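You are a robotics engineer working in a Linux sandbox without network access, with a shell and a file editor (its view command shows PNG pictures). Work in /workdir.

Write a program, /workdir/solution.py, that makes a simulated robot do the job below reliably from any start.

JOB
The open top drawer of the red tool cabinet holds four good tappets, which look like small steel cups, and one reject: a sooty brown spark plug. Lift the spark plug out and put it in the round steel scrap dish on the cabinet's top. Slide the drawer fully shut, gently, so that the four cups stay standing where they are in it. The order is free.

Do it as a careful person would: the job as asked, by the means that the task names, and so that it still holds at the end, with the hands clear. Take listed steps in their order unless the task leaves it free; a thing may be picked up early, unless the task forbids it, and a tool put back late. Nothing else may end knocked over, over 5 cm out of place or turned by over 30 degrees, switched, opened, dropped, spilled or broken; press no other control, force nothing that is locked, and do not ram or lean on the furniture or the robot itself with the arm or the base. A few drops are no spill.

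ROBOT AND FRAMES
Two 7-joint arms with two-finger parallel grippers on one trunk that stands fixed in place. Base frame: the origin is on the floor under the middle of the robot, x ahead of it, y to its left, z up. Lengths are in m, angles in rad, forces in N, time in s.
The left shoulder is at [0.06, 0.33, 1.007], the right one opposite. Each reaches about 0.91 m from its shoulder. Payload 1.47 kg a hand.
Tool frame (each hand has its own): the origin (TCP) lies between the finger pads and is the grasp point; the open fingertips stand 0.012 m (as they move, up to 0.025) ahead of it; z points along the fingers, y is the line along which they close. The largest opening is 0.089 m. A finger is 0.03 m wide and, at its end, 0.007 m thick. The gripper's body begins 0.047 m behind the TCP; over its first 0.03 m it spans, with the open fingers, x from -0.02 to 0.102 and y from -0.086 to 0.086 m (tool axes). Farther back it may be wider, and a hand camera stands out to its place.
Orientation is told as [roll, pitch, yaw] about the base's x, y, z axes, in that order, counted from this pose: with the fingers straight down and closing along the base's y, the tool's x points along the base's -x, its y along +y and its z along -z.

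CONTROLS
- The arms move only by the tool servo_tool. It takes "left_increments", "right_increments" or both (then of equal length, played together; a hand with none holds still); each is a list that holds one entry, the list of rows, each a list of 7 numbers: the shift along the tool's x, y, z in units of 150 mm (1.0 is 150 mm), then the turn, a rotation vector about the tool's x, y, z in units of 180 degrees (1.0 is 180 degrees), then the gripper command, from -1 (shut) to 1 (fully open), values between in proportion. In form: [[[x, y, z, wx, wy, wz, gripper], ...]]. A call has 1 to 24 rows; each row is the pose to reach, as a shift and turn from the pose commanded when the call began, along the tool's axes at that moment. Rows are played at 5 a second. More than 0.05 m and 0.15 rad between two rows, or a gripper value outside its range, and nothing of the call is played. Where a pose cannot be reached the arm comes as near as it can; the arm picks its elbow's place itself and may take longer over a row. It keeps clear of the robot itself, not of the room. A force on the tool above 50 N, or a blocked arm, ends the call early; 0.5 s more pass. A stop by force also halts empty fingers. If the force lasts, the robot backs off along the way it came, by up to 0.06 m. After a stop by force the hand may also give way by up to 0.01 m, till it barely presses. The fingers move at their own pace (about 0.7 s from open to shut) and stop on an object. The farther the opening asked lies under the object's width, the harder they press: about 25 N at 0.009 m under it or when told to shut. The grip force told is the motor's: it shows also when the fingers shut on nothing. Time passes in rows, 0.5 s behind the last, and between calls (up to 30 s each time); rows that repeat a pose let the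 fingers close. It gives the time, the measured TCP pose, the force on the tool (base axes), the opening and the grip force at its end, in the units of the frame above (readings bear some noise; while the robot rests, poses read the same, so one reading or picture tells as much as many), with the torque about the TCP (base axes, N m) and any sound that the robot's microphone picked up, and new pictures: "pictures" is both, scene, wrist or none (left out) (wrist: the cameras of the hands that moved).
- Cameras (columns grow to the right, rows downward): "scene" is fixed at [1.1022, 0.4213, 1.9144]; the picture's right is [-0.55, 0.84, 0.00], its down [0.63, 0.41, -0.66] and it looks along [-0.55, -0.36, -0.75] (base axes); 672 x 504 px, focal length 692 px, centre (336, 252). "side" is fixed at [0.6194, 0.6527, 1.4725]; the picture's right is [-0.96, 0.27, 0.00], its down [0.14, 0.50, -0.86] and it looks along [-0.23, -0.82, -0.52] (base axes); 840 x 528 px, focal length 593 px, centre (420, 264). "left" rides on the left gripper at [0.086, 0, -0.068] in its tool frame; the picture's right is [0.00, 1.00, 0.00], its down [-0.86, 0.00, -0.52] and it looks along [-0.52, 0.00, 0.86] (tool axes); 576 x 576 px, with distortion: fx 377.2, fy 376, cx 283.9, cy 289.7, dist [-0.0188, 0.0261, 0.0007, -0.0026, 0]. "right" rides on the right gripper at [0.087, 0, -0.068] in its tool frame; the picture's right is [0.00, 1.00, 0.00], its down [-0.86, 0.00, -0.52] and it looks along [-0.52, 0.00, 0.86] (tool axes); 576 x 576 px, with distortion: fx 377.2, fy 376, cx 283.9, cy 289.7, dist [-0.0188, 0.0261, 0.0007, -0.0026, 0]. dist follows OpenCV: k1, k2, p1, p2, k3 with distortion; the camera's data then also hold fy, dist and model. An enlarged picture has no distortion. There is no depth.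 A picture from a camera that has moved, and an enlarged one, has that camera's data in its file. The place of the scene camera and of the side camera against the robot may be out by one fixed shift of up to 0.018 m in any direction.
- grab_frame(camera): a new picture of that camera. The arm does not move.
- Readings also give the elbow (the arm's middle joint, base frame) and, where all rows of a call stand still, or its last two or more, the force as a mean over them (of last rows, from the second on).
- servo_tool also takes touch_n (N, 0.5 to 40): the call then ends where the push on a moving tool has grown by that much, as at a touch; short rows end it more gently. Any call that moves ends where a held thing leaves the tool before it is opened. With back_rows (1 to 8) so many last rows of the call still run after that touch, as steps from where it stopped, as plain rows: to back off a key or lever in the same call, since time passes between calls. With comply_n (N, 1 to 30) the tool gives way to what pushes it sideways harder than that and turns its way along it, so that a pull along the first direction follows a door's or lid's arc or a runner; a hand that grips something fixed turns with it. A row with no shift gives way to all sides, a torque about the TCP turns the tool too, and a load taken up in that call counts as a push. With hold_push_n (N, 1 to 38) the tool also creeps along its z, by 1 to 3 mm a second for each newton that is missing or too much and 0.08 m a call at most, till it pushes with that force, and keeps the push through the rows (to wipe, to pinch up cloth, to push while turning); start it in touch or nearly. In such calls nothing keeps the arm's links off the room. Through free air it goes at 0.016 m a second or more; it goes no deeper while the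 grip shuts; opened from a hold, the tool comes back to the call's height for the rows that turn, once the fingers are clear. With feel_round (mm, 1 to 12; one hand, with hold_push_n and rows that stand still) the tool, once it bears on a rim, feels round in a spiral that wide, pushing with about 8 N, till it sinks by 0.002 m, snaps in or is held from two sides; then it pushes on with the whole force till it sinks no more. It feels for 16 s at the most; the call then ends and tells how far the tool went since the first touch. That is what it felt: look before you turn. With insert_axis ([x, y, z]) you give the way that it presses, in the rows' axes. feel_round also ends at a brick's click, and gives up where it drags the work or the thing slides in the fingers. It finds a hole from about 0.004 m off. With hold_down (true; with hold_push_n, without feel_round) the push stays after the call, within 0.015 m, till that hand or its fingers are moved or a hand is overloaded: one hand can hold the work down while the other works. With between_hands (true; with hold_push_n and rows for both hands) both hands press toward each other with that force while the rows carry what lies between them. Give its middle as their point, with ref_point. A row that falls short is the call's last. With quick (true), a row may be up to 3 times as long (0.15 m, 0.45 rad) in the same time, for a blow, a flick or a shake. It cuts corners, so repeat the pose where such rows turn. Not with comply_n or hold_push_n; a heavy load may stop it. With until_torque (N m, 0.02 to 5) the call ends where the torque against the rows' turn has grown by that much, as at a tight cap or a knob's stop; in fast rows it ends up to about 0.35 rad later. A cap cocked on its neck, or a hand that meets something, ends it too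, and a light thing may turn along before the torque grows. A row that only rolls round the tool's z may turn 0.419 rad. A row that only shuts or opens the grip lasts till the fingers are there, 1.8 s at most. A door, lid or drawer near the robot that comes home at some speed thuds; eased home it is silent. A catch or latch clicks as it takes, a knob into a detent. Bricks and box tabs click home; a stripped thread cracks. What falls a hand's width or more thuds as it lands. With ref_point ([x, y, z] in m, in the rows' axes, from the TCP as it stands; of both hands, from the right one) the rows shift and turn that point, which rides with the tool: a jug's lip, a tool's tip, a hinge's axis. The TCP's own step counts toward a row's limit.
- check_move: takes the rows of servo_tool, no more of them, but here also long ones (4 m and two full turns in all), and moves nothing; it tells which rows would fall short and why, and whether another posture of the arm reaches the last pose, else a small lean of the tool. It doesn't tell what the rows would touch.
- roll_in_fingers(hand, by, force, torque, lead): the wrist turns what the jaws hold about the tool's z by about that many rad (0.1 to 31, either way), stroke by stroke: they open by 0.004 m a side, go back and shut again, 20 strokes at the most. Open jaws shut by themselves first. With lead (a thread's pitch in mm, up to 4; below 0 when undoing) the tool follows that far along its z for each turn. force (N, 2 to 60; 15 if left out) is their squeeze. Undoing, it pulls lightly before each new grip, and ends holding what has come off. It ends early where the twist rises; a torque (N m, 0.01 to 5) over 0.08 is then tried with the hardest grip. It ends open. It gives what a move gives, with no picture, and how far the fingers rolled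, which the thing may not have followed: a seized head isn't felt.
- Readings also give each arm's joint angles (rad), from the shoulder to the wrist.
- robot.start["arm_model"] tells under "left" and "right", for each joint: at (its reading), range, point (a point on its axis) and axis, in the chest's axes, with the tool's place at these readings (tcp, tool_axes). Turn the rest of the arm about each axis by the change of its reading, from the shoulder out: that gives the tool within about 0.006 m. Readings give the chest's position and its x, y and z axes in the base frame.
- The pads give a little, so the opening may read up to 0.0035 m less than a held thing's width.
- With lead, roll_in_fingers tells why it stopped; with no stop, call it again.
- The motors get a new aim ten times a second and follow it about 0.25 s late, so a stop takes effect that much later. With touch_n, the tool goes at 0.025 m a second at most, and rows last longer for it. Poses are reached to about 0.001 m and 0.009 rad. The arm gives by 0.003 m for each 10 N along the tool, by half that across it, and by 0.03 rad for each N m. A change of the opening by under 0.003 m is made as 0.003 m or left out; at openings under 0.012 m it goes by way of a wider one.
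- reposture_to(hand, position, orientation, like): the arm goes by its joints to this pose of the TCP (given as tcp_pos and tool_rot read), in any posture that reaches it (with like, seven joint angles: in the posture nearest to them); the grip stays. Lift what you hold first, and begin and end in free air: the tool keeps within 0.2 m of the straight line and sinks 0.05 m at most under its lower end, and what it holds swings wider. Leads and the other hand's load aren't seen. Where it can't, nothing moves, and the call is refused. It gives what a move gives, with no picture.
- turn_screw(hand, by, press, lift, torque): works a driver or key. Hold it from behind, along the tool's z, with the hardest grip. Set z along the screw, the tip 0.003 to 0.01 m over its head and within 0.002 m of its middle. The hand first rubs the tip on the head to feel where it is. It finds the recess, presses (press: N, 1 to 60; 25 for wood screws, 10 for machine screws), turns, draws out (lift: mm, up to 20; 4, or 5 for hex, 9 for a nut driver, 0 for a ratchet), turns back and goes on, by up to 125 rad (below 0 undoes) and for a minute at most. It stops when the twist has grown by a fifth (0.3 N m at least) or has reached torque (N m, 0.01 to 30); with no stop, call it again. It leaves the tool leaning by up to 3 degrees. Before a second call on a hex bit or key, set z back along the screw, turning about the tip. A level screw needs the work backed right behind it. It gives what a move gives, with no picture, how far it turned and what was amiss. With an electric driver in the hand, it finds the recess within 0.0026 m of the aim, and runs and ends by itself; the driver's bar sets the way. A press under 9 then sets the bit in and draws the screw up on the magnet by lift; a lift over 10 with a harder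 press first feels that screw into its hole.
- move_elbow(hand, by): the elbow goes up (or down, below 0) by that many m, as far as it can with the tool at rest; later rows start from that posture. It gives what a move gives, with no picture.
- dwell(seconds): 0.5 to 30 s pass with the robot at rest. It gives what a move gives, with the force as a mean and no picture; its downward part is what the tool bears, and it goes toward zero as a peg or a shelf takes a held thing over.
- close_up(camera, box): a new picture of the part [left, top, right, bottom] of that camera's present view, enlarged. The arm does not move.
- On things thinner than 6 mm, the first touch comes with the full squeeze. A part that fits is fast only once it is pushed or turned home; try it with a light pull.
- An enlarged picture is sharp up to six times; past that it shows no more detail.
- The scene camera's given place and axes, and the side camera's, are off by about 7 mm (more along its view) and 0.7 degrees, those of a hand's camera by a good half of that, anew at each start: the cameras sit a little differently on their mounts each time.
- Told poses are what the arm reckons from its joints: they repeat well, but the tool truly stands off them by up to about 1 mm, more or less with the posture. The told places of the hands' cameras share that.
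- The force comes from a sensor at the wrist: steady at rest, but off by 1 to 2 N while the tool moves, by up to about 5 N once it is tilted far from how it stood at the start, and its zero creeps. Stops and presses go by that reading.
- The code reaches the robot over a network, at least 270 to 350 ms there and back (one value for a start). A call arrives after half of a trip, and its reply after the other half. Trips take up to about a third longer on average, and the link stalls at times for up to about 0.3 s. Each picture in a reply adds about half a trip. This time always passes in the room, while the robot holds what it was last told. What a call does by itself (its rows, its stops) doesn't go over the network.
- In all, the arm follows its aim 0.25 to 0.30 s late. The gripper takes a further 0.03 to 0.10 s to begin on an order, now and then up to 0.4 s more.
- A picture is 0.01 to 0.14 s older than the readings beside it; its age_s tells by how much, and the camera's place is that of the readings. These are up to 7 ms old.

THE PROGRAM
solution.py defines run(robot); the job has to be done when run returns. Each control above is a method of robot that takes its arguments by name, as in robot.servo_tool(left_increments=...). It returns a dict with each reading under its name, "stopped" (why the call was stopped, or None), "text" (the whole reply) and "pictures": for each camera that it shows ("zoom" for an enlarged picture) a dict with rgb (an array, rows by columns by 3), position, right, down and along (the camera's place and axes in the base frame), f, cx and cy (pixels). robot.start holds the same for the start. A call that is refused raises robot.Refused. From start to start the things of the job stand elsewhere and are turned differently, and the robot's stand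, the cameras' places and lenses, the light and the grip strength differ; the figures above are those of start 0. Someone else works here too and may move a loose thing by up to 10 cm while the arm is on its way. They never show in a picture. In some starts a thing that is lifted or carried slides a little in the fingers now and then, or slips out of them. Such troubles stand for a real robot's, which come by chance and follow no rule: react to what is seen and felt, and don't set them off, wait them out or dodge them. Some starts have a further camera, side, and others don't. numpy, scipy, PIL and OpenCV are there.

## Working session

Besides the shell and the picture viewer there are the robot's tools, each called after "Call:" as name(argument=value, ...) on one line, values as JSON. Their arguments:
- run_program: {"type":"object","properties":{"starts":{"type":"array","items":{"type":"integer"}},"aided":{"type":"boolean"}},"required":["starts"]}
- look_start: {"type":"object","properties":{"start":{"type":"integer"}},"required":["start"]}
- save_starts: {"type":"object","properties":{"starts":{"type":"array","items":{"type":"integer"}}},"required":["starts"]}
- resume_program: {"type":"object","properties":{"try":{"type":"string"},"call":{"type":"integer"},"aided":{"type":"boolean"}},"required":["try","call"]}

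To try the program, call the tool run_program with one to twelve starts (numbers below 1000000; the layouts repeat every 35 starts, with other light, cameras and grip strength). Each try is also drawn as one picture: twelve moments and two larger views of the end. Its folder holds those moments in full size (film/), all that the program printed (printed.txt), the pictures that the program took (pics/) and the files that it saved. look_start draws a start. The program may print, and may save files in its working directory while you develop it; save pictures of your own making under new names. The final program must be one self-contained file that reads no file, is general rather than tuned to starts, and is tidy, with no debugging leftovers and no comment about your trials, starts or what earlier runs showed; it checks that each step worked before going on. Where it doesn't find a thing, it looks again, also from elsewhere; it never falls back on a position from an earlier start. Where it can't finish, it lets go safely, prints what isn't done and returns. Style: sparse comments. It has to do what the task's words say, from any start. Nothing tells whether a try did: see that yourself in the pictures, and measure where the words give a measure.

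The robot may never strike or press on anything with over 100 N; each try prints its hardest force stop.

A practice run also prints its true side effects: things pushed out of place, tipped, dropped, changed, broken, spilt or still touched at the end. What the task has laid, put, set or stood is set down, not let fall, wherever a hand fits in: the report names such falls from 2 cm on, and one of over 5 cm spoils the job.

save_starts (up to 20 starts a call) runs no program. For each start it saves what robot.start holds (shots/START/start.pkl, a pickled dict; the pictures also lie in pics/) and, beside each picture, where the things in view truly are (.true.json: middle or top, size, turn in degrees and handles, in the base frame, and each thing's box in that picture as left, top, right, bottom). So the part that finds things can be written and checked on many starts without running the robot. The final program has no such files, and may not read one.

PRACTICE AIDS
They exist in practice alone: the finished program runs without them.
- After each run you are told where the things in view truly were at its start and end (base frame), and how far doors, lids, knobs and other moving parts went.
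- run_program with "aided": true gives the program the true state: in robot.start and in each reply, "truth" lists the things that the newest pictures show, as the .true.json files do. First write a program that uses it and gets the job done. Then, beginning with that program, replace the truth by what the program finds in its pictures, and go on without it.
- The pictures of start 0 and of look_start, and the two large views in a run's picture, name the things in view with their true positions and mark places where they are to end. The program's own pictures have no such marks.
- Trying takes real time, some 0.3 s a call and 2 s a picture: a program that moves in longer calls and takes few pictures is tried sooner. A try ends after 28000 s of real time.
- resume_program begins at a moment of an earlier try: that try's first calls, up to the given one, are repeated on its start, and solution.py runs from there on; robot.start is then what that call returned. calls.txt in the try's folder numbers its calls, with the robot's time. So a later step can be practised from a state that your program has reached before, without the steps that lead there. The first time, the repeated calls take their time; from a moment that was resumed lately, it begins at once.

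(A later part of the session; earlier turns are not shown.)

Call:
run_program(starts=[3,6,10,12,21,32,9,17,20,22], aided=true)

```text
start 3: the program ran to its end; ended at 255 s after 133 calls; force stops 0; side effects: none; picture: runs/014_start3/film.png
truly, at the start (base frame, m): sooty spark plug middle [0.622, 0.085, 0.848], turned -135.0 degrees; steel parts dish middle [0.725, -0.16, 0.981], turned 152.0 degrees; top tool cabinet drawer middle [0.669, 0.18, 0.863], slid to 0.22 (shut 0.0, open 0.375)
truly, at the end (base frame, m): sooty spark plug middle [0.731, -0.168, 0.987], turned 95.0 degrees; steel parts dish middle [0.725, -0.16, 0.981], turned 152.0 degrees; top tool cabinet drawer middle [0.824, 0.025, 0.863], slid to -0.0 (shut 0.0, open 0.375)
truly, parts that move: top tool cabinet drawer slides from 0 (shut) to 375 (open) mm: 220 at the start, -0 to 245.1 on the way, -0 at the end; second tool cabinet drawer slides from 0 (shut) to 375 (open) mm: 0 at the start, 0 to 0 on the way, 0 at the end; fourth tool cabinet drawer slides from 0 (shut) to 375 (open) mm: 0 at the start, 0 to 0 on the way, 0 at the end
kind drop_way
dropped at [0.6392 0.0336 1.0431]
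trying again: the right hand did not get there: staged drop
search_plug pick deliver search_plug pick draw_out slide search_plug pick deliver let_go search_plug slide | grasps 5

start 6: the program ran to its end; ended at 178 s after 102 calls; force stops 0; side effects: none; picture: runs/014_start6/film.png
truly, at the start (base frame, m): sooty spark plug middle [0.38, 0.5, 0.848], turned -90.0 degrees; steel parts dish middle [0.545, 0.406, 0.981], turned -51.0 degrees; top tool cabinet drawer middle [0.346, 0.6, 0.863], slid to 0.22 (shut 0.0, open 0.375); rusty washer middle [0.529, 0.391, 0.975], turned 69.0 degrees; rusty nut middle [0.53, 0.422, 0.978], turned 29.0 degrees; rusty nut middle [0.559, 0.389, 0.978], turned -51.0 degrees; rusty washer middle [0.562, 0.42, 0.975], turned -11.0 degrees; bucket tappet middle [0.339, 0.4, 0.85], turned -90.0 degrees
truly, at the end (base frame, m): sooty spark plug middle [0.557, 0.421, 0.986], turned 32.0 degrees; steel parts dish middle [0.545, 0.406, 0.981], turned -51.0 degrees; top tool cabinet drawer middle [0.566, 0.6, 0.863], slid to -0.0 (shut 0.0, open 0.375); rusty nut middle [0.53, 0.422, 0.978], turned 29.0 degrees; rusty washer middle [0.529, 0.391, 0.975], turned 69.0 degrees; rusty washer middle [0.562, 0.42, 0.975], turned -11.0 degrees; rusty nut middle [0.559, 0.389, 0.978], turned -51.0 degrees; bucket tappet middle [0.56, 0.4, 0.85], turned -90.0 degrees
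truly, parts that move: top tool cabinet drawer slides from 0 (shut) to 375 (open) mm: 220 at the start, -0 to 220 on the way, -0 at the end; second tool cabinet drawer slides from 0 (shut) to 375 (open) mm: 0 at the start, 0 to 0 on the way, 0 at the end; third tool cabinet drawer slides from 0 (shut) to 375 (open) mm: 0 at the start, 0 to 0 on the way, 0 at the end; fourth tool cabinet drawer slides from 0 (shut) to 375 (open) mm: 0 at the start, 0 to 0 on the way, 0 at the end
kind drop_way
dropped at [0.4795 0.4451 1.0439]
trying again: the left hand did not get there: staged drop
search_plug pick deliver search_plug pick deliver let_go search_plug slide | grasps 5

start 10: the program ran to its end; ended at 198 s after 112 calls; force stops 0; side effects: none; picture: runs/014_start10/film.png
truly, at the start (base frame, m): sooty spark plug middle [0.45, -0.38, 0.848], turned 180.0 degrees; steel parts dish middle [0.386, -0.71, 0.981], turned -41.0 degrees; top tool cabinet drawer middle [0.55, -0.346, 0.863], slid to 0.22 (shut 0.0, open 0.375); bucket tappet middle [0.35, -0.339, 0.85], turned 180.0 degrees; rusty nut middle [0.368, -0.697, 0.978], turned 39.0 degrees; rusty washer middle [0.4, -0.693, 0.975], turned -1.0 degrees
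truly, at the end (base frame, m): sooty spark plug middle [0.385, -0.705, 0.984], turned 103.0 degrees; steel parts dish middle [0.386, -0.71, 0.981], turned -41.0 degrees; top tool cabinet drawer middle [0.55, -0.566, 0.863], slid to -0.0 (shut 0.0, open 0.375); rusty nut middle [0.367, -0.69, 0.978], turned 38.0 degrees; rusty washer middle [0.4, -0.693, 0.975], turned -1.0 degrees; rusty nut middle [0.402, -0.725, 0.978], turned -41.0 degrees; rusty washer middle [0.373, -0.728, 0.975], turned 79.0 degrees; bucket tappet middle [0.35, -0.56, 0.85], turned 180.0 degrees; bucket tappet middle [0.55, -0.56, 0.85], turned 180.0 degrees
truly, parts that move: top tool cabinet drawer slides from 0 (shut) to 375 (open) mm: 220 at the start, -0 to 220 on the way, -0 at the end; second tool cabinet drawer slides from 0 (shut) to 375 (open) mm: 0 at the start, 0 to 0 on the way, 0 at the end; third tool cabinet drawer slides from 0 (shut) to 375 (open) mm: 0 at the start, 0 to 0 on the way, 0 at the end; fourth tool cabinet drawer slides from 0 (shut) to 375 (open) mm: 0 at the start, 0 to 0 on the way, 0 at the end
kind drop_way
dropped at [ 0.431  -0.4862  1.0419]
trying again: the right hand did not get there: staged drop
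search_plug pick deliver search_plug pick deliver let_go search_plug slide | grasps 6

start 12: the program ran to its end; ended at 281 s after 165 calls; force stops 0; side effects: none; picture: runs/014_start12/film.png
truly, at the start (base frame, m): sooty spark plug middle [0.587, 0.05, 0.848], turned -135.0 degrees; steel parts dish middle [0.762, -0.064, 0.981], turned 136.0 degrees; top tool cabinet drawer middle [0.633, 0.145, 0.863], slid to 0.22 (shut 0.0, open 0.375)
truly, at the end (base frame, m): sooty spark plug middle [0.76, -0.083, 0.987], turned -82.0 degrees; steel parts dish middle [0.762, -0.064, 0.981], turned 136.0 degrees; top tool cabinet drawer middle [0.789, -0.011, 0.863], slid to -0.0 (shut 0.0, open 0.375)
truly, parts that move: top tool cabinet drawer slides from 0 (shut) to 375 (open) mm: 220 at the start, -0 to 220 on the way, -0 at the end; second tool cabinet drawer slides from 0 (shut) to 375 (open) mm: 0 at the start, 0 to 0 on the way, 0 at the end; third tool cabinet drawer slides from 0 (shut) to 375 (open) mm: 0 at the start, 0 to 0 on the way, 0 at the end
kind drop_way
dropped at [ 0.6594 -0.007   1.0474]
trying again: the right hand did not get there: staged drop
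trying again: the hand did not get to the spark plug
search_plug pick deliver search_plug pick search_plug pick deliver let_go search_plug slide | grasps 13

start 21: the program ran to its end; ended at 181 s after 105 calls; force stops 0; side effects: none; picture: runs/014_start21/film.png
truly, at the start (base frame, m): sooty spark plug middle [0.587, 0.05, 0.848], turned -135.0 degrees; steel parts dish middle [0.797, -0.288, 0.981], turned -178.0 degrees; top tool cabinet drawer middle [0.633, 0.145, 0.863], slid to 0.22 (shut 0.0, open 0.375)
truly, at the end (base frame, m): sooty spark plug middle [0.798, -0.29, 0.985], turned 154.0 degrees; steel parts dish middle [0.797, -0.288, 0.981], turned -178.0 degrees; top tool cabinet drawer middle [0.789, -0.011, 0.863], slid to -0.0 (shut 0.0, open 0.375)
truly, parts that move: top tool cabinet drawer slides from 0 (shut) to 375 (open) mm: 220 at the start, -0 to 220 on the way, -0 at the end; second tool cabinet drawer slides from 0 (shut) to 375 (open) mm: 0 at the start, 0 to 0 on the way, 0 at the end; third tool cabinet drawer slides from 0 (shut) to 375 (open) mm: 0 at the start, 0 to 0 on the way, 0 at the end; fourth tool cabinet drawer slides from 0 (shut) to 375 (open) mm: 0 at the start, 0 to 0 on the way, 0 at the end
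kind drop_way
dropped at [ 0.6844 -0.1387  1.0472]
trying again: the right hand did not get there: staged drop
search_plug pick deliver search_plug pick deliver let_go search_plug slide | grasps 4

start 32: the program ran to its end; ended at 225 s after 118 calls; force stops 0; side effects: none; picture: runs/014_start32/film.png
truly, at the start (base frame, m): sooty spark plug middle [0.657, 0.021, 0.848], turned -45.0 degrees; steel parts dish middle [0.814, 0.09, 0.981], turned -112.0 degrees; top tool cabinet drawer middle [0.562, 0.068, 0.863], slid to 0.22 (shut 0.0, open 0.375); bucket tappet middle [0.445, 0.176, 0.85], turned -45.0 degrees; safety goggles middle [0.663, 0.395, 0.997], turned -35.0 degrees; bucket tappet middle [0.501, 0.12, 0.85], turned -45.0 degrees
truly, at the end (base frame, m): sooty spark plug middle [0.791, 0.08, 0.986], turned -20.0 degrees; steel parts dish middle [0.814, 0.09, 0.981], turned -112.0 degrees; top tool cabinet drawer middle [0.718, 0.223, 0.863], slid to -0.0 (shut 0.0, open 0.375); safety goggles middle [0.663, 0.395, 0.997], turned -35.0 degrees
truly, parts that move: top tool cabinet drawer slides from 0 (shut) to 375 (open) mm: 220 at the start, -0 to 323.6 on the way, -0 at the end; second tool cabinet drawer slides from 0 (shut) to 375 (open) mm: 0 at the start, 0 to 0 on the way, 0 at the end; fourth tool cabinet drawer slides from 0 (shut) to 375 (open) mm: 0 at the start, 0 to 0 on the way, 0 at the end
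kind drop_low
dropped at [0.6543 0.0185 0.9576]
trying again: the left hand did not get there: staged drop
search_plug pick deliver search_plug pick draw_out slide search_plug pick deliver let_go search_plug slide | grasps 5

start 9: the program ran to its end; ended at 183 s after 104 calls; force stops 0; side effects: none; picture: runs/014_start9/film.png
truly, at the start (base frame, m): sooty spark plug middle [0.657, 0.121, 0.848], turned -135.0 degrees; steel parts dish middle [0.86, -0.174, 0.981], turned 139.0 degrees; top tool cabinet drawer middle [0.704, 0.215, 0.863], slid to 0.22 (shut 0.0, open 0.375); bucket tappet middle [0.558, 0.079, 0.85], turned -135.0 degrees
truly, at the end (base frame, m): sooty spark plug middle [0.843, -0.186, 0.984], turned 30.0 degrees; steel parts dish middle [0.86, -0.174, 0.981], turned 139.0 degrees; top tool cabinet drawer middle [0.859, 0.06, 0.863], slid to -0.0 (shut 0.0, open 0.375)
truly, parts that move: top tool cabinet drawer slides from 0 (shut) to 375 (open) mm: 220 at the start, -0 to 220 on the way, -0 at the end; second tool cabinet drawer slides from 0 (shut) to 375 (open) mm: 0 at the start, 0 to 0 on the way, 0 at the end; third tool cabinet drawer slides from 0 (shut) to 375 (open) mm: 0 at the start, 0 to 0 on the way, 0 at the end; fourth tool cabinet drawer slides from 0 (shut) to 375 (open) mm: 0 at the start, 0 to 0 on the way, 0 at the end
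kind drop_way
dropped at [ 0.7644 -0.0586  1.0482]
trying again: the right hand did not get there: staged drop
search_plug pick deliver search_plug pick deliver let_go search_plug slide | grasps 4

start 17: the program ran to its end; ended at 190 s after 103 calls; force stops 0; side effects: none; picture: runs/014_start17/film.png
truly, at the start (base frame, m): sooty spark plug middle [0.622, 0.085, 0.848], turned -135.0 degrees; steel parts dish middle [0.647, -0.138, 0.981], turned -82.0 degrees; top tool cabinet drawer middle [0.669, 0.18, 0.863], slid to 0.22 (shut 0.0, open 0.375); rusty washer middle [0.626, -0.143, 0.975], turned 38.0 degrees; rusty nut middle [0.643, -0.116, 0.978], turned -2.0 degrees; rusty nut middle [0.65, -0.16, 0.978], turned -82.0 degrees; rusty washer middle [0.669, -0.134, 0.975], turned -42.0 degrees
truly, at the end (base frame, m): sooty spark plug middle [0.643, -0.133, 0.984], turned -87.0 degrees; steel parts dish middle [0.647, -0.138, 0.981], turned -82.0 degrees; top tool cabinet drawer middle [0.824, 0.025, 0.863], slid to -0.0 (shut 0.0, open 0.375)
truly, parts that move: top tool cabinet drawer slides from 0 (shut) to 375 (open) mm: 220 at the start, -0 to 220 on the way, -0 at the end; second tool cabinet drawer slides from 0 (shut) to 375 (open) mm: 0 at the start, 0 to 0 on the way, 0 at the end; third tool cabinet drawer slides from 0 (shut) to 375 (open) mm: 0 at the start, 0 to 0 on the way, 0 at the end; fourth tool cabinet drawer slides from 0 (shut) to 375 (open) mm: 0 at the start, 0 to 0 on the way, 0 at the end
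kind drop_low
dropped at [0.6138 0.0926 0.9718]
trying again: the right hand did not get there: staged drop
search_plug pick deliver search_plug pick deliver let_go search_plug slide | grasps 6

start 20: the program ran to its end; ended at 224 s after 139 calls; force stops 0; side effects: none; picture: runs/014_start20/film.png
truly, at the start (base frame, m): sooty spark plug middle [0.587, 0.05, 0.848], turned -135.0 degrees; steel parts dish middle [0.615, -0.174, 0.981], turned -11.0 degrees; top tool cabinet drawer middle [0.633, 0.145, 0.863], slid to 0.22 (shut 0.0, open 0.375); rusty nut middle [0.593, -0.171, 0.978], turned 69.0 degrees; rusty washer middle [0.619, -0.152, 0.975], turned 29.0 degrees; rusty washer middle [0.613, -0.196, 0.975], turned 109.0 degrees; rusty nut middle [0.637, -0.178, 0.978], turned -11.0 degrees; bucket tappet middle [0.487, 0.008, 0.85], turned -135.0 degrees
truly, at the end (base frame, m): sooty spark plug middle [0.624, -0.187, 0.987], turned -40.0 degrees; steel parts dish middle [0.615, -0.174, 0.981], turned -11.0 degrees; top tool cabinet drawer middle [0.789, -0.011, 0.863], slid to -0.0 (shut 0.0, open 0.375)
truly, parts that move: top tool cabinet drawer slides from 0 (shut) to 375 (open) mm: 220 at the start, -0 to 220 on the way, -0 at the end; second tool cabinet drawer slides from 0 (shut) to 375 (open) mm: 0 at the start, 0 to 0 on the way, 0 at the end
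kind drop_way
dropped at [ 0.6007 -0.0437  1.0441]
trying again: the right hand did not get there: staged drop
trying again: the hand did not get to the spark plug
search_plug pick deliver search_plug pick search_plug pick deliver let_go search_plug slide | grasps 14

start 22: the program ran to its end; ended at 191 s after 109 calls; force stops 0; side effects: none; picture: runs/014_start22/film.png
truly, at the start (base frame, m): sooty spark plug middle [0.551, 0.085, 0.848], turned -135.0 degrees; steel parts dish middle [0.774, -0.125, 0.981], turned -22.0 degrees; top tool cabinet drawer middle [0.598, 0.18, 0.863], slid to 0.22 (shut 0.0, open 0.375); bucket tappet middle [0.452, 0.043, 0.85], turned -135.0 degrees
truly, at the end (base frame, m): sooty spark plug middle [0.776, -0.114, 0.986], turned -155.0 degrees; steel parts dish middle [0.774, -0.125, 0.981], turned -22.0 degrees; top tool cabinet drawer middle [0.753, 0.024, 0.863], slid to -0.0 (shut 0.0, open 0.375)
truly, parts that move: top tool cabinet drawer slides from 0 (shut) to 375 (open) mm: 220 at the start, -0 to 220 on the way, -0 at the end; second tool cabinet drawer slides from 0 (shut) to 375 (open) mm: 0 at the start, 0 to 0 on the way, 0 at the end; third tool cabinet drawer slides from 0 (shut) to 375 (open) mm: 0 at the start, 0 to 0 on the way, 0 at the end; fourth tool cabinet drawer slides from 0 (shut) to 375 (open) mm: 0 at the start, 0 to 0 on the way, 0 at the end
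kind drop_way
dropped at [ 0.6601 -0.0332  1.0472]
trying again: the right hand did not get there: staged drop
search_plug pick deliver search_plug pick deliver let_go search_plug slide | grasps 4
```

```bash
cd /workdir && for s in 12 20; do echo == $s; grep -v "frame\|  cab\|  dish" runs/014_start$s/log.txt | grep -A75 "dropped at" | cut -c1-150 | sed 's/np.float64//g'; done
```

```text
== 12
dropped at [ 0.6594 -0.007   1.0474]
   servo r n3 t50.4 p[0.6595, -0.0079, 1.0474] F[0.0, 0.2, -0.7] w0.0256 g0 q7 -1.65  
   servo r n4 t52.5 p[0.6595, -0.0079, 1.0473] F[0.1, 0.1, -0.7] w0.0000 g17 q7 -1.65  
trying again: the right hand did not get there: staged drop
   servo l n4 t54.1 p[0.3482, 0.4687, 1.2364] F[0.0, -0.2, 0.2] w0.0888 g0 q7 -2.03  
   servo r n2 t56.0 p[0.6596, -0.0078, 1.0625] F[0.2, 0.1, -0.3] w0.0000 g17 q7 -1.65  
   servo r n4 t58.2 p[0.6597, -0.0078, 1.0621] F[0.2, 0.0, -0.7] w0.0888 g0 q7 -1.65  
> search_plug
  plug top [ 0.6692 -0.0022  0.9705] hd 124.5 sc 0.71 ERR [ 0.0022 -0.0022 -0.0005] true yaw -142.0
> pick
  grasp ('right', (3.17), (0.044), array([-0.01  , -0.    ,  0.0173]), 'tilt', (6.0))
   servo r n14 t66.1 p[0.6637, -0.0038, 1.0618] F[0.7, 0.4, -0.5] w0.0888 g0 q7 -0.05  
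   servo r n13 t69.9 p[0.6658, -0.0007, 1.0629] F[0.3, -0.1, -0.6] w0.0888 g0 q7 1.38  
  plug top [0.6658 0.0011 0.9705] hd 124.4 sc 0.81 ERR [-0.0012  0.0011 -0.0005] true yaw -142.0
  grasp ('right', (7.14), (0.044), array([0.0136, 0.    , 0.0148]), 'tilt', (24.0))
   servo r n16 t75.2 p[0.664, 0.0031, 1.0615] F[0.0, -0.2, -0.3] w0.0883 g0 q7 -0.25  
   servo r n15 t79.4 p[0.6634, 0.0061, 1.0642] F[0.1, -0.3, -0.3] w0.0888 g0 q7 -1.75  
  plug top [ 0.6702 -0.0049  0.9705] hd 123.1 sc 0.57 ERR [ 0.0032 -0.0049 -0.0005] true yaw -142.0
  grasp ('right', (2.86), (0.044), array([-0.01  , -0.    ,  0.0169]), 'tilt', (4.0))
   servo r n16 t85.0 p[0.6661, 0.0005, 1.0636] F[0.3, 0.0, -0.4] w0.0888 g0 q7 -0.17  
   servo r n16 t89.4 p[0.6675, -0.0041, 1.0632] F[0.6, 0.1, -0.7] w0.0883 g0 q7 1.38  
   servo r n1 t91.0 p[0.6686, -0.0033, 1.0631] F[0.4, -0.2, -0.7] w0.0888 g0 q7 1.38  
  plug top [0.6652 0.002  0.9705] hd 124.6 sc 0.80 ERR [-0.0018  0.002  -0.0005] true yaw -142.0
  grasp ('right', (7.13), (0.044), array([0.0136, 0.    , 0.0148]), 'tilt', (24.0))
   servo r n16 t96.7 p[0.6646, 0.0025, 1.0636] F[0.5, 0.1, 0.0] w0.0888 g0 q7 -0.22  
   servo r n16 t101.0 p[0.6625, 0.0065, 1.0631] F[0.0, -0.2, 0.0] w0.0888 g0 q7 -1.75  
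   servo r n1 t102.4 p[0.6625, 0.0064, 1.0616] F[0.2, -0.6, 0.1] w0.0888 g0 q7 -1.75  
  plug top [ 0.6699 -0.0037  0.9705] hd 123.0 sc 0.56 ERR [ 0.0029 -0.0037 -0.0005] true yaw -142.0
  grasp ('right', (2.87), (0.044), array([-0.01  ,  0.    ,  0.0169]), 'tilt', (4.0))
   servo r n16 t108.0 p[0.6648, 0.0016, 1.0609] F[0.4, -0.3, -0.6] w0.0883 g0 q7 -0.16  
   servo r n16 t112.3 p[0.6683, -0.0018, 1.0633] F[0.4, 0.0, -0.7] w0.0888 g0 q7 1.39  
  plug top [0.6649 0.0032 0.9705] hd 124.5 sc 0.80 ERR [-0.0021  0.0032 -0.0005] true yaw -142.0
  grasp ('right', (7.24), (0.044), array([0.0138, 0.    , 0.015 ]), 'tilt', (16.0))
   servo r n16 t117.8 p[0.6656, 0.0021, 1.0629] F[0.7, 0.1, 0.0] w0.0888 g0 q7 -0.28  
   servo r n15 t122.0 p[0.6645, 0.0065, 1.0638] F[0.4, -0.2, -0.3] w0.0888 g0 q7 -1.78  
   servo r n1 t123.3 p[0.6642, 0.0052, 1.0616] F[0.4, -0.3, 0.1] w0.0888 g0 q7 -1.80  
  plug top [ 0.6691 -0.0031  0.9705] hd 123.0 sc 0.60 ERR [ 0.0021 -0.0031 -0.0005] true yaw -142.0
  grasp ('right', (3.17), (0.044), array([-0.01  , -0.    ,  0.0173]), 'tilt', (6.0))
   servo r n15 t128.6 p[0.6654, 0.0023, 1.0615] F[0.3, -0.2, -0.4] w0.0883 g0 q7 -0.18  
   servo r n15 t132.7 p[0.6653, -0.0016, 1.0627] F[0.5, -0.1, -0.3] w0.0888 g0 q7 1.40  
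  plug top [0.6658 0.001  0.9705] hd 125.9 sc 0.81 ERR [-0.0012  0.001  -0.0005] true yaw -142.0
  grasp ('right', (6.34), (0.044), array([-0.0138, -0.    ,  0.017 ]), 'tilt', (16.0))
   servo r n4 t135.8 p[0.6654, -0.0015, 1.0625] F[0.5, 0.1, -0.1] w0.0440 g0 q7 1.40  
   servo r n2 t138.1 p[0.6625, 0.0032, 1.0615] F[0.3, -0.2, -0.2] w0.0440 g0 q7 1.41  
   servo r n3 t141.6 p[0.6634, 0.0035, 1.0248] F[0.3, -0.2, 0.0] w0.0440 g0 q7 1.40  
  plug top [6.659e-01 9.000e-04 9.705e-01] hd 125.9 sc 0.83 ERR [-0.0011  0.0009 -0.0005] true yaw -142.0
trying again: the hand did not get to the spark plug
   servo l n4 t144.0 p[0.3482, 0.4688, 1.2364] F[-0.1, 0.1, 0.1] w0.0888 g0 q7 -2.02  
   servo r n4 t146.7 p[0.6634, 0.0033, 1.0622] F[0.0, -0.2, 0.1] w0.0440 g0 q7 1.41  
   servo r n4 t148.8 p[0.6633, 0.0034, 1.0625] F[0.1, 0.0, 0.1] w0.0888 g0 q7 1.41  
> search_plug
  plug top [6.665e-01 3.000e-04 9.705e-01] hd 125.9 sc 0.83 ERR [-0.0005  0.0003 -0.0005] true yaw -142.0
> pick
  grasp ('right', (4.68), (0.044), array([0.0138, 0.    , 0.015 ]), 'tilt', (16.0))
   servo r n14 t156.2 p[0.6648, 0.0023, 1.0625] F[0.2, -0.1, 0.1] w0.0888 g0 q7 -0.20  
   servo r n14 t160.2 p[0.6646, 0.0033, 1.0625] F[0.3, 0.0, 0.1] w0.0888 g0 q7 -1.83  
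  plug top [ 0.6692 -0.0034  0.9705] hd 122.9 sc 0.61 ERR [ 0.0022 -0.0034 -0.0005] true yaw -142.0
  grasp ('right', (3.17), (0.044), array([-0.01  , -0.    ,  0.0173]), 'tilt', (6.0))
   servo r n15 t165.4 p[0.6656, 0.0015, 1.063] F[0.6, -0.3, 0.1] w0.0888 g0 q7 -0.21  
   servo r n15 t169.6 p[0.6663, -0.001, 1.0623] F[0.1, 0.2, -0.4] w0.0888 g0 q7 1.41  
  plug top [0.6657 0.0011 0.9705] hd 125.9 sc 0.81 ERR [-0.0013  0.0011 -0.0005] true yaw -142.0
  grasp ('right', (6.34), (0.044), array([-0.0138, -0.    ,  0.017 ]), 'tilt', (16.0))
   servo r n4 t172.6 p[0.6664, -0.0011, 1.062] F[0.3, 0.3, -0.3] w0.0435 g0 q7 1.41  
   servo r n2 t174.3 p[0.6623, 0.0028, 1.0621] F[0.4, -0.1, -0.4] w0.0435 g0 q7 1.41  
   servo r n4 t177.0 p[0.6631, 0.0033, 1.0262] F[0.0, 0.0, -0.1] w0.0435 g0 q7 1.41  
  plug top [6.660e-01 8.000e-04 9.705e-01] hd 125.9 sc 0.83 ERR [-0.001   0.0008 -0.0005] true yaw -142.0
   servo r n1 t179.2 p[0.6631, 0.0032, 1.0251] F[0.3, -0.1, -0.3] w0.0435 g0 q7 1.41  
   servo r n7 t181.7 p[0.6627, 0.0024, 0.9911] F[0.2, -0.1, 0.2] w0.0435 g0 q7 1.39  
   servo r n4 t183.8 p[0.6628, 0.0021, 0.9908] F[0.2, -0.4, 0.2] w0.0232 g21 q7 1.39  
> deliver right
  release cost 5.4 tilt 20 tw -0.78 fall 0.0105 off [0. 0.]
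   servo r n5 t187.4 p[0.6623, 0.0027, 1.0447] F[0.4, 0.2, -0.5] w0.0232 g21 q7 1.39  
   servo r n5 t189.6 p[0.731, -0.0559, 1.0459] F[0.5, 0.4, -1.3] w0.0232 g21 q7 0.70  
   servo r n1 t191.0 p[0.7316, -0.0555, 1.0415] F[0.7, 0.3, -0.9] w0.0232 g21 q7 0.69  
  release cost 3.0 tilt 20 tw -0.26 fall 0.0037 off [-0.006 -0.018]
> let_go right
== 20
dropped at [ 0.6007 -0.0437  1.0441]
   servo r n3 t49.5 p[0.6005, -0.0437, 1.0437] F[0.3, 0.1, -0.1] w0.0256 g0 q7 -1.74  
   servo r n4 t51.8 p[0.6005, -0.0437, 1.0436] F[0.3, 0.1, -0.2] w0.0000 g23 q7 -1.74  
trying again: the right hand did not get there: staged drop
   servo l n4 t53.5 p[0.3487, 0.4689, 1.2373] F[0.6, -0.1, -0.2] w0.0890 g0 q7 -1.90  
   servo r n2 t55.6 p[0.5999, -0.0439, 1.0617] F[0.1, 0.1, -0.1] w0.0000 g22 q7 -1.75  
   servo r n4 t58.0 p[0.6, -0.044, 1.0619] F[0.1, 0.1, 0.0] w0.0890 g0 q7 -1.75  
> search_plug
  plug top [ 0.6161 -0.0568  0.9705] hd 124.5 sc 0.70 ERR [ 0.0021 -0.0028 -0.0005] true yaw -166.0
> pick
  grasp ('right', (1.25), (0.044), array([-0.01  ,  0.    ,  0.0149]), 'tilt', (0.0))
   servo r n14 t66.2 p[0.6075, -0.0493, 1.0626] F[0.3, 0.2, -0.1] w0.0890 g0 q7 -0.17  
   servo r n14 t70.3 p[0.6156, -0.0559, 1.0615] F[0.0, 0.1, -0.2] w0.0890 g0 q7 1.33  
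  plug top [ 0.6101 -0.0466  0.9705] hd 124.4 sc 0.78 ERR [-0.0039  0.0074 -0.0005] true yaw -166.0
  grasp ('right', (5.17), (0.044), array([-0.0047, -0.    ,  0.0216]), 'tilt', (20.0))
   servo r n4 t73.5 p[0.6109, -0.045, 1.0627] F[-0.2, -0.7, 0.2] w0.0890 g0 q7 1.12  
  plug top [ 0.6068 -0.043   0.9705] hd 125.8 sc 0.71 ERR [-0.0072  0.011  -0.0005] true yaw -166.0
  grasp ('right', (5.5), (0.044), array([-0.027 ,  0.    ,  0.0149]), 'tilt', (0.0))
   servo r n4 t76.8 p[0.616, -0.0558, 1.0621] F[0.2, 0.0, 0.0] w0.0890 g0 q7 1.30  
  plug top [ 0.6101 -0.0467  0.9705] hd 124.3 sc 0.78 ERR [-0.0039  0.0073 -0.0005] true yaw -166.0
  grasp ('right', (5.16), (0.044), array([-0.0047, -0.    ,  0.0216]), 'tilt', (20.0))
   servo r n4 t80.0 p[0.6105, -0.0447, 1.0632] F[0.1, -0.5, 0.0] w0.0890 g0 q7 1.11  
  plug top [ 0.6067 -0.0429  0.9705] hd 125.8 sc 0.72 ERR [-0.0073  0.0111 -0.0005] true yaw -166.0
  grasp ('right', (5.5), (0.044), array([-0.027 ,  0.    ,  0.0149]), 'tilt', (0.0))
   servo r n4 t83.2 p[0.6158, -0.0558, 1.0621] F[0.2, -0.1, 0.2] w0.0890 g0 q7 1.29  
   servo r n1 t84.8 p[0.6157, -0.0547, 1.0621] F[0.1, -0.1, -0.1] w0.0890 g0 q7 1.29  
  plug top [ 0.6099 -0.0465  0.9705] hd 124.3 sc 0.79 ERR [-0.0041  0.0075 -0.0005] true yaw -166.0
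  grasp ('right', (5.16), (0.044), array([-0.0047, -0.    ,  0.0216]), 'tilt', (20.0))
   servo r n4 t88.1 p[0.6108, -0.0457, 1.0619] F[0.3, -0.4, -0.2] w0.0890 g0 q7 1.10  
  plug top [ 0.6077 -0.0449  0.9705] hd 127.3 sc 0.71 ERR [-0.0063  0.0091 -0.0005] true yaw -166.0
  grasp ('right', (6.2), (0.034), array([-0.027 , -0.    ,  0.0149]), 'tilt', (0.0))
   servo r n4 t91.4 p[0.6166, -0.0568, 1.0622] F[0.2, -0.2, -0.1] w0.0890 g0 q7 1.26  
  plug top [ 0.6098 -0.0464  0.9705] hd 124.3 sc 0.78 ERR [-0.0042  0.0076 -0.0005] true yaw -166.0
  grasp ('right', (5.16), (0.044), array([-0.0047, -0.    ,  0.0216]), 'tilt', (20.0))
   servo r n4 t94.6 p[0.6104, -0.0455, 1.0621] F[0.3, -0.1, -0.1] w0.0890 g0 q7 1.11  
  plug top [ 0.6083 -0.0445  0.9705] hd 125.8 sc 0.70 ERR [-0.0057  0.0095 -0.0005] true yaw -166.0
  grasp ('right', (5.5), (0.044), array([-0.027 ,  0.    ,  0.0149]), 'tilt', (0.0))
trying again: the hand did not get to the spark plug
   servo l n4 t97.5 p[0.3485, 0.4691, 1.2373] F[0.1, -0.1, 0.3] w0.0890 g0 q7 -1.90  
   servo r n4 t99.2 p[0.6103, -0.0457, 1.0627] F[0.0, -0.3, -0.2] w0.0890 g0 q7 1.11  
> search_plug
  plug top [ 0.6082 -0.0444  0.9705] hd 125.7 sc 0.70 ERR [-0.0058  0.0096 -0.0005] true yaw -166.0
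> pick
  grasp ('right', (5.5), (0.044), array([-0.027 , -0.    ,  0.0149]), 'tilt', (0.0))
   servo r n4 t105.5 p[0.6171, -0.0563, 1.062] F[0.0, 0.1, 0.0] w0.0890 g0 q7 1.30  
  plug top [ 0.6098 -0.0464  0.9705] hd 124.3 sc 0.78 ERR [-0.0042  0.0076 -0.0005] true yaw -166.0
  grasp ('right', (5.2), (0.034), array([-0.027 ,  0.    ,  0.0149]), 'tilt', (0.0))
   servo r n4 t109.0 p[0.6173, -0.0562, 1.062] F[0.1, 0.0, 0.0] w0.0336 g0 q7 1.29  
   servo r n1 t110.4 p[0.6183, -0.0581, 1.0619] F[0.0, -0.2, -0.2] w0.0336 g0 q7 1.31  
   servo r n4 t113.3 p[0.6183, -0.0595, 1.0209] F[0.2, -0.1, 0.2] w0.0336 g0 q7 1.31  
  plug top [ 0.6074 -0.0427  0.9705] hd 124.1 sc 0.68 ERR [-0.0066  0.0113 -0.0005] true yaw -166.0
  grasp ('right', (5.5), (0.044), array([-0.027 ,  0.    ,  0.0149]), 'tilt', (0.0))
   servo r n4 t116.4 p[0.6184, -0.0597, 1.0209] F[0.2, -0.1, 0.0] w0.0435 g0 q7 1.31  
   servo r n1 t117.9 p[0.6161, -0.0553, 1.0198] F[0.2, 0.0, -0.1] w0.0435 g0 q7 1.30  
   servo r n7 t120.6 p[0.6151, -0.0543, 0.9858] F[0.0, 0.0, 0.2] w0.0435 g0 q7 1.30  
   servo r n4 t122.7 p[0.6154, -0.0549, 0.9855] F[0.2, 0.0, 0.0] w0.0237 g28 q7 1.30  
> deliver right
  release cost 4.2 tilt 0 tw -1.28 fall 0.0089 off [0. 0.]
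   servo r n5 t126.2 p[0.6148, -0.0549, 1.0421] F[0.2, -0.1, -0.8] w0.0237 g28 q7 1.31  
   servo r n6 t128.9 p[0.5891, -0.1662, 1.0427] F[0.4, -0.2, -0.7] w0.0237 g28 q7 1.24  
  release cost 4.2 tilt 0 tw -1.28 fall 0.0089 off [0. 0.]
   servo r n1 t131.2 p[0.6078, -0.1587, 1.0429] F[0.1, 0.1, -0.1] w0.0237 g27 q7 1.22  
  release cost 3.7 tilt 6 tw 0.77 fall 0.0058 off [ 0.012 -0.018]
> let_go right
   servo r n19 t137.3 p[0.636, -0.1765, 1.0435] F[0.2, -0.2, -0.3] w0.0237 g28 q7 -0.86  
   servo r n1 t138.9 p[0.6367, -0.1781, 1.0407] F[0.1, -0.3, -0.5] w0.0237 g28 q7 -0.86  
   servo r n13 t143.0 p[0.6366, -0.1767, 1.0077] F[0.2, -0.3, 0.6] w0.0237 g28 q7 -0.87 stopped in row 13 (right hand): the force on the tool changed 
   servo r n4 t144.9 p[0.6367, -0.1766, 1.0077] F[0.3, -0.3, -0.1] w0.0323 g0 q7 -0.87  
   servo r n5 t148.3 p[0.6362, -0.1773, 1.0613] F[0.1, -0.1, -0.3] w0.0323 g0 q7 -0.85  
   servo r n4 t150.4 p[0.6363, -0.1772, 1.0619] F[0.1, 0.0, -0.1] w0.0890 g0 q7 -0.85  
> search_plug
  plug dish [ 0.6192 -0.1902  0.9865] hd -133.6 sc 0.71 ERR [-0.0048 -0.0032 -0.0005] true yaw -40.0
> slide
   servo r n7 t156.2 p[0.6362, -0.177, 1.2367] F[1.4, 0.6, -0.6] w0.0890 g0 q7 -0.83  
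   servo r n15 t160.4 p[0.3482, -0.469, 1.2367] F[0.7, 0.5, -0.3] w0.0890 g0 q7 -0.66  
   servo l n20 t165.8 p[0.422, 0.3724, 1.2379] F[0.0, 0.1, 0.1] w0.0890 g0 q7 0.33  
```

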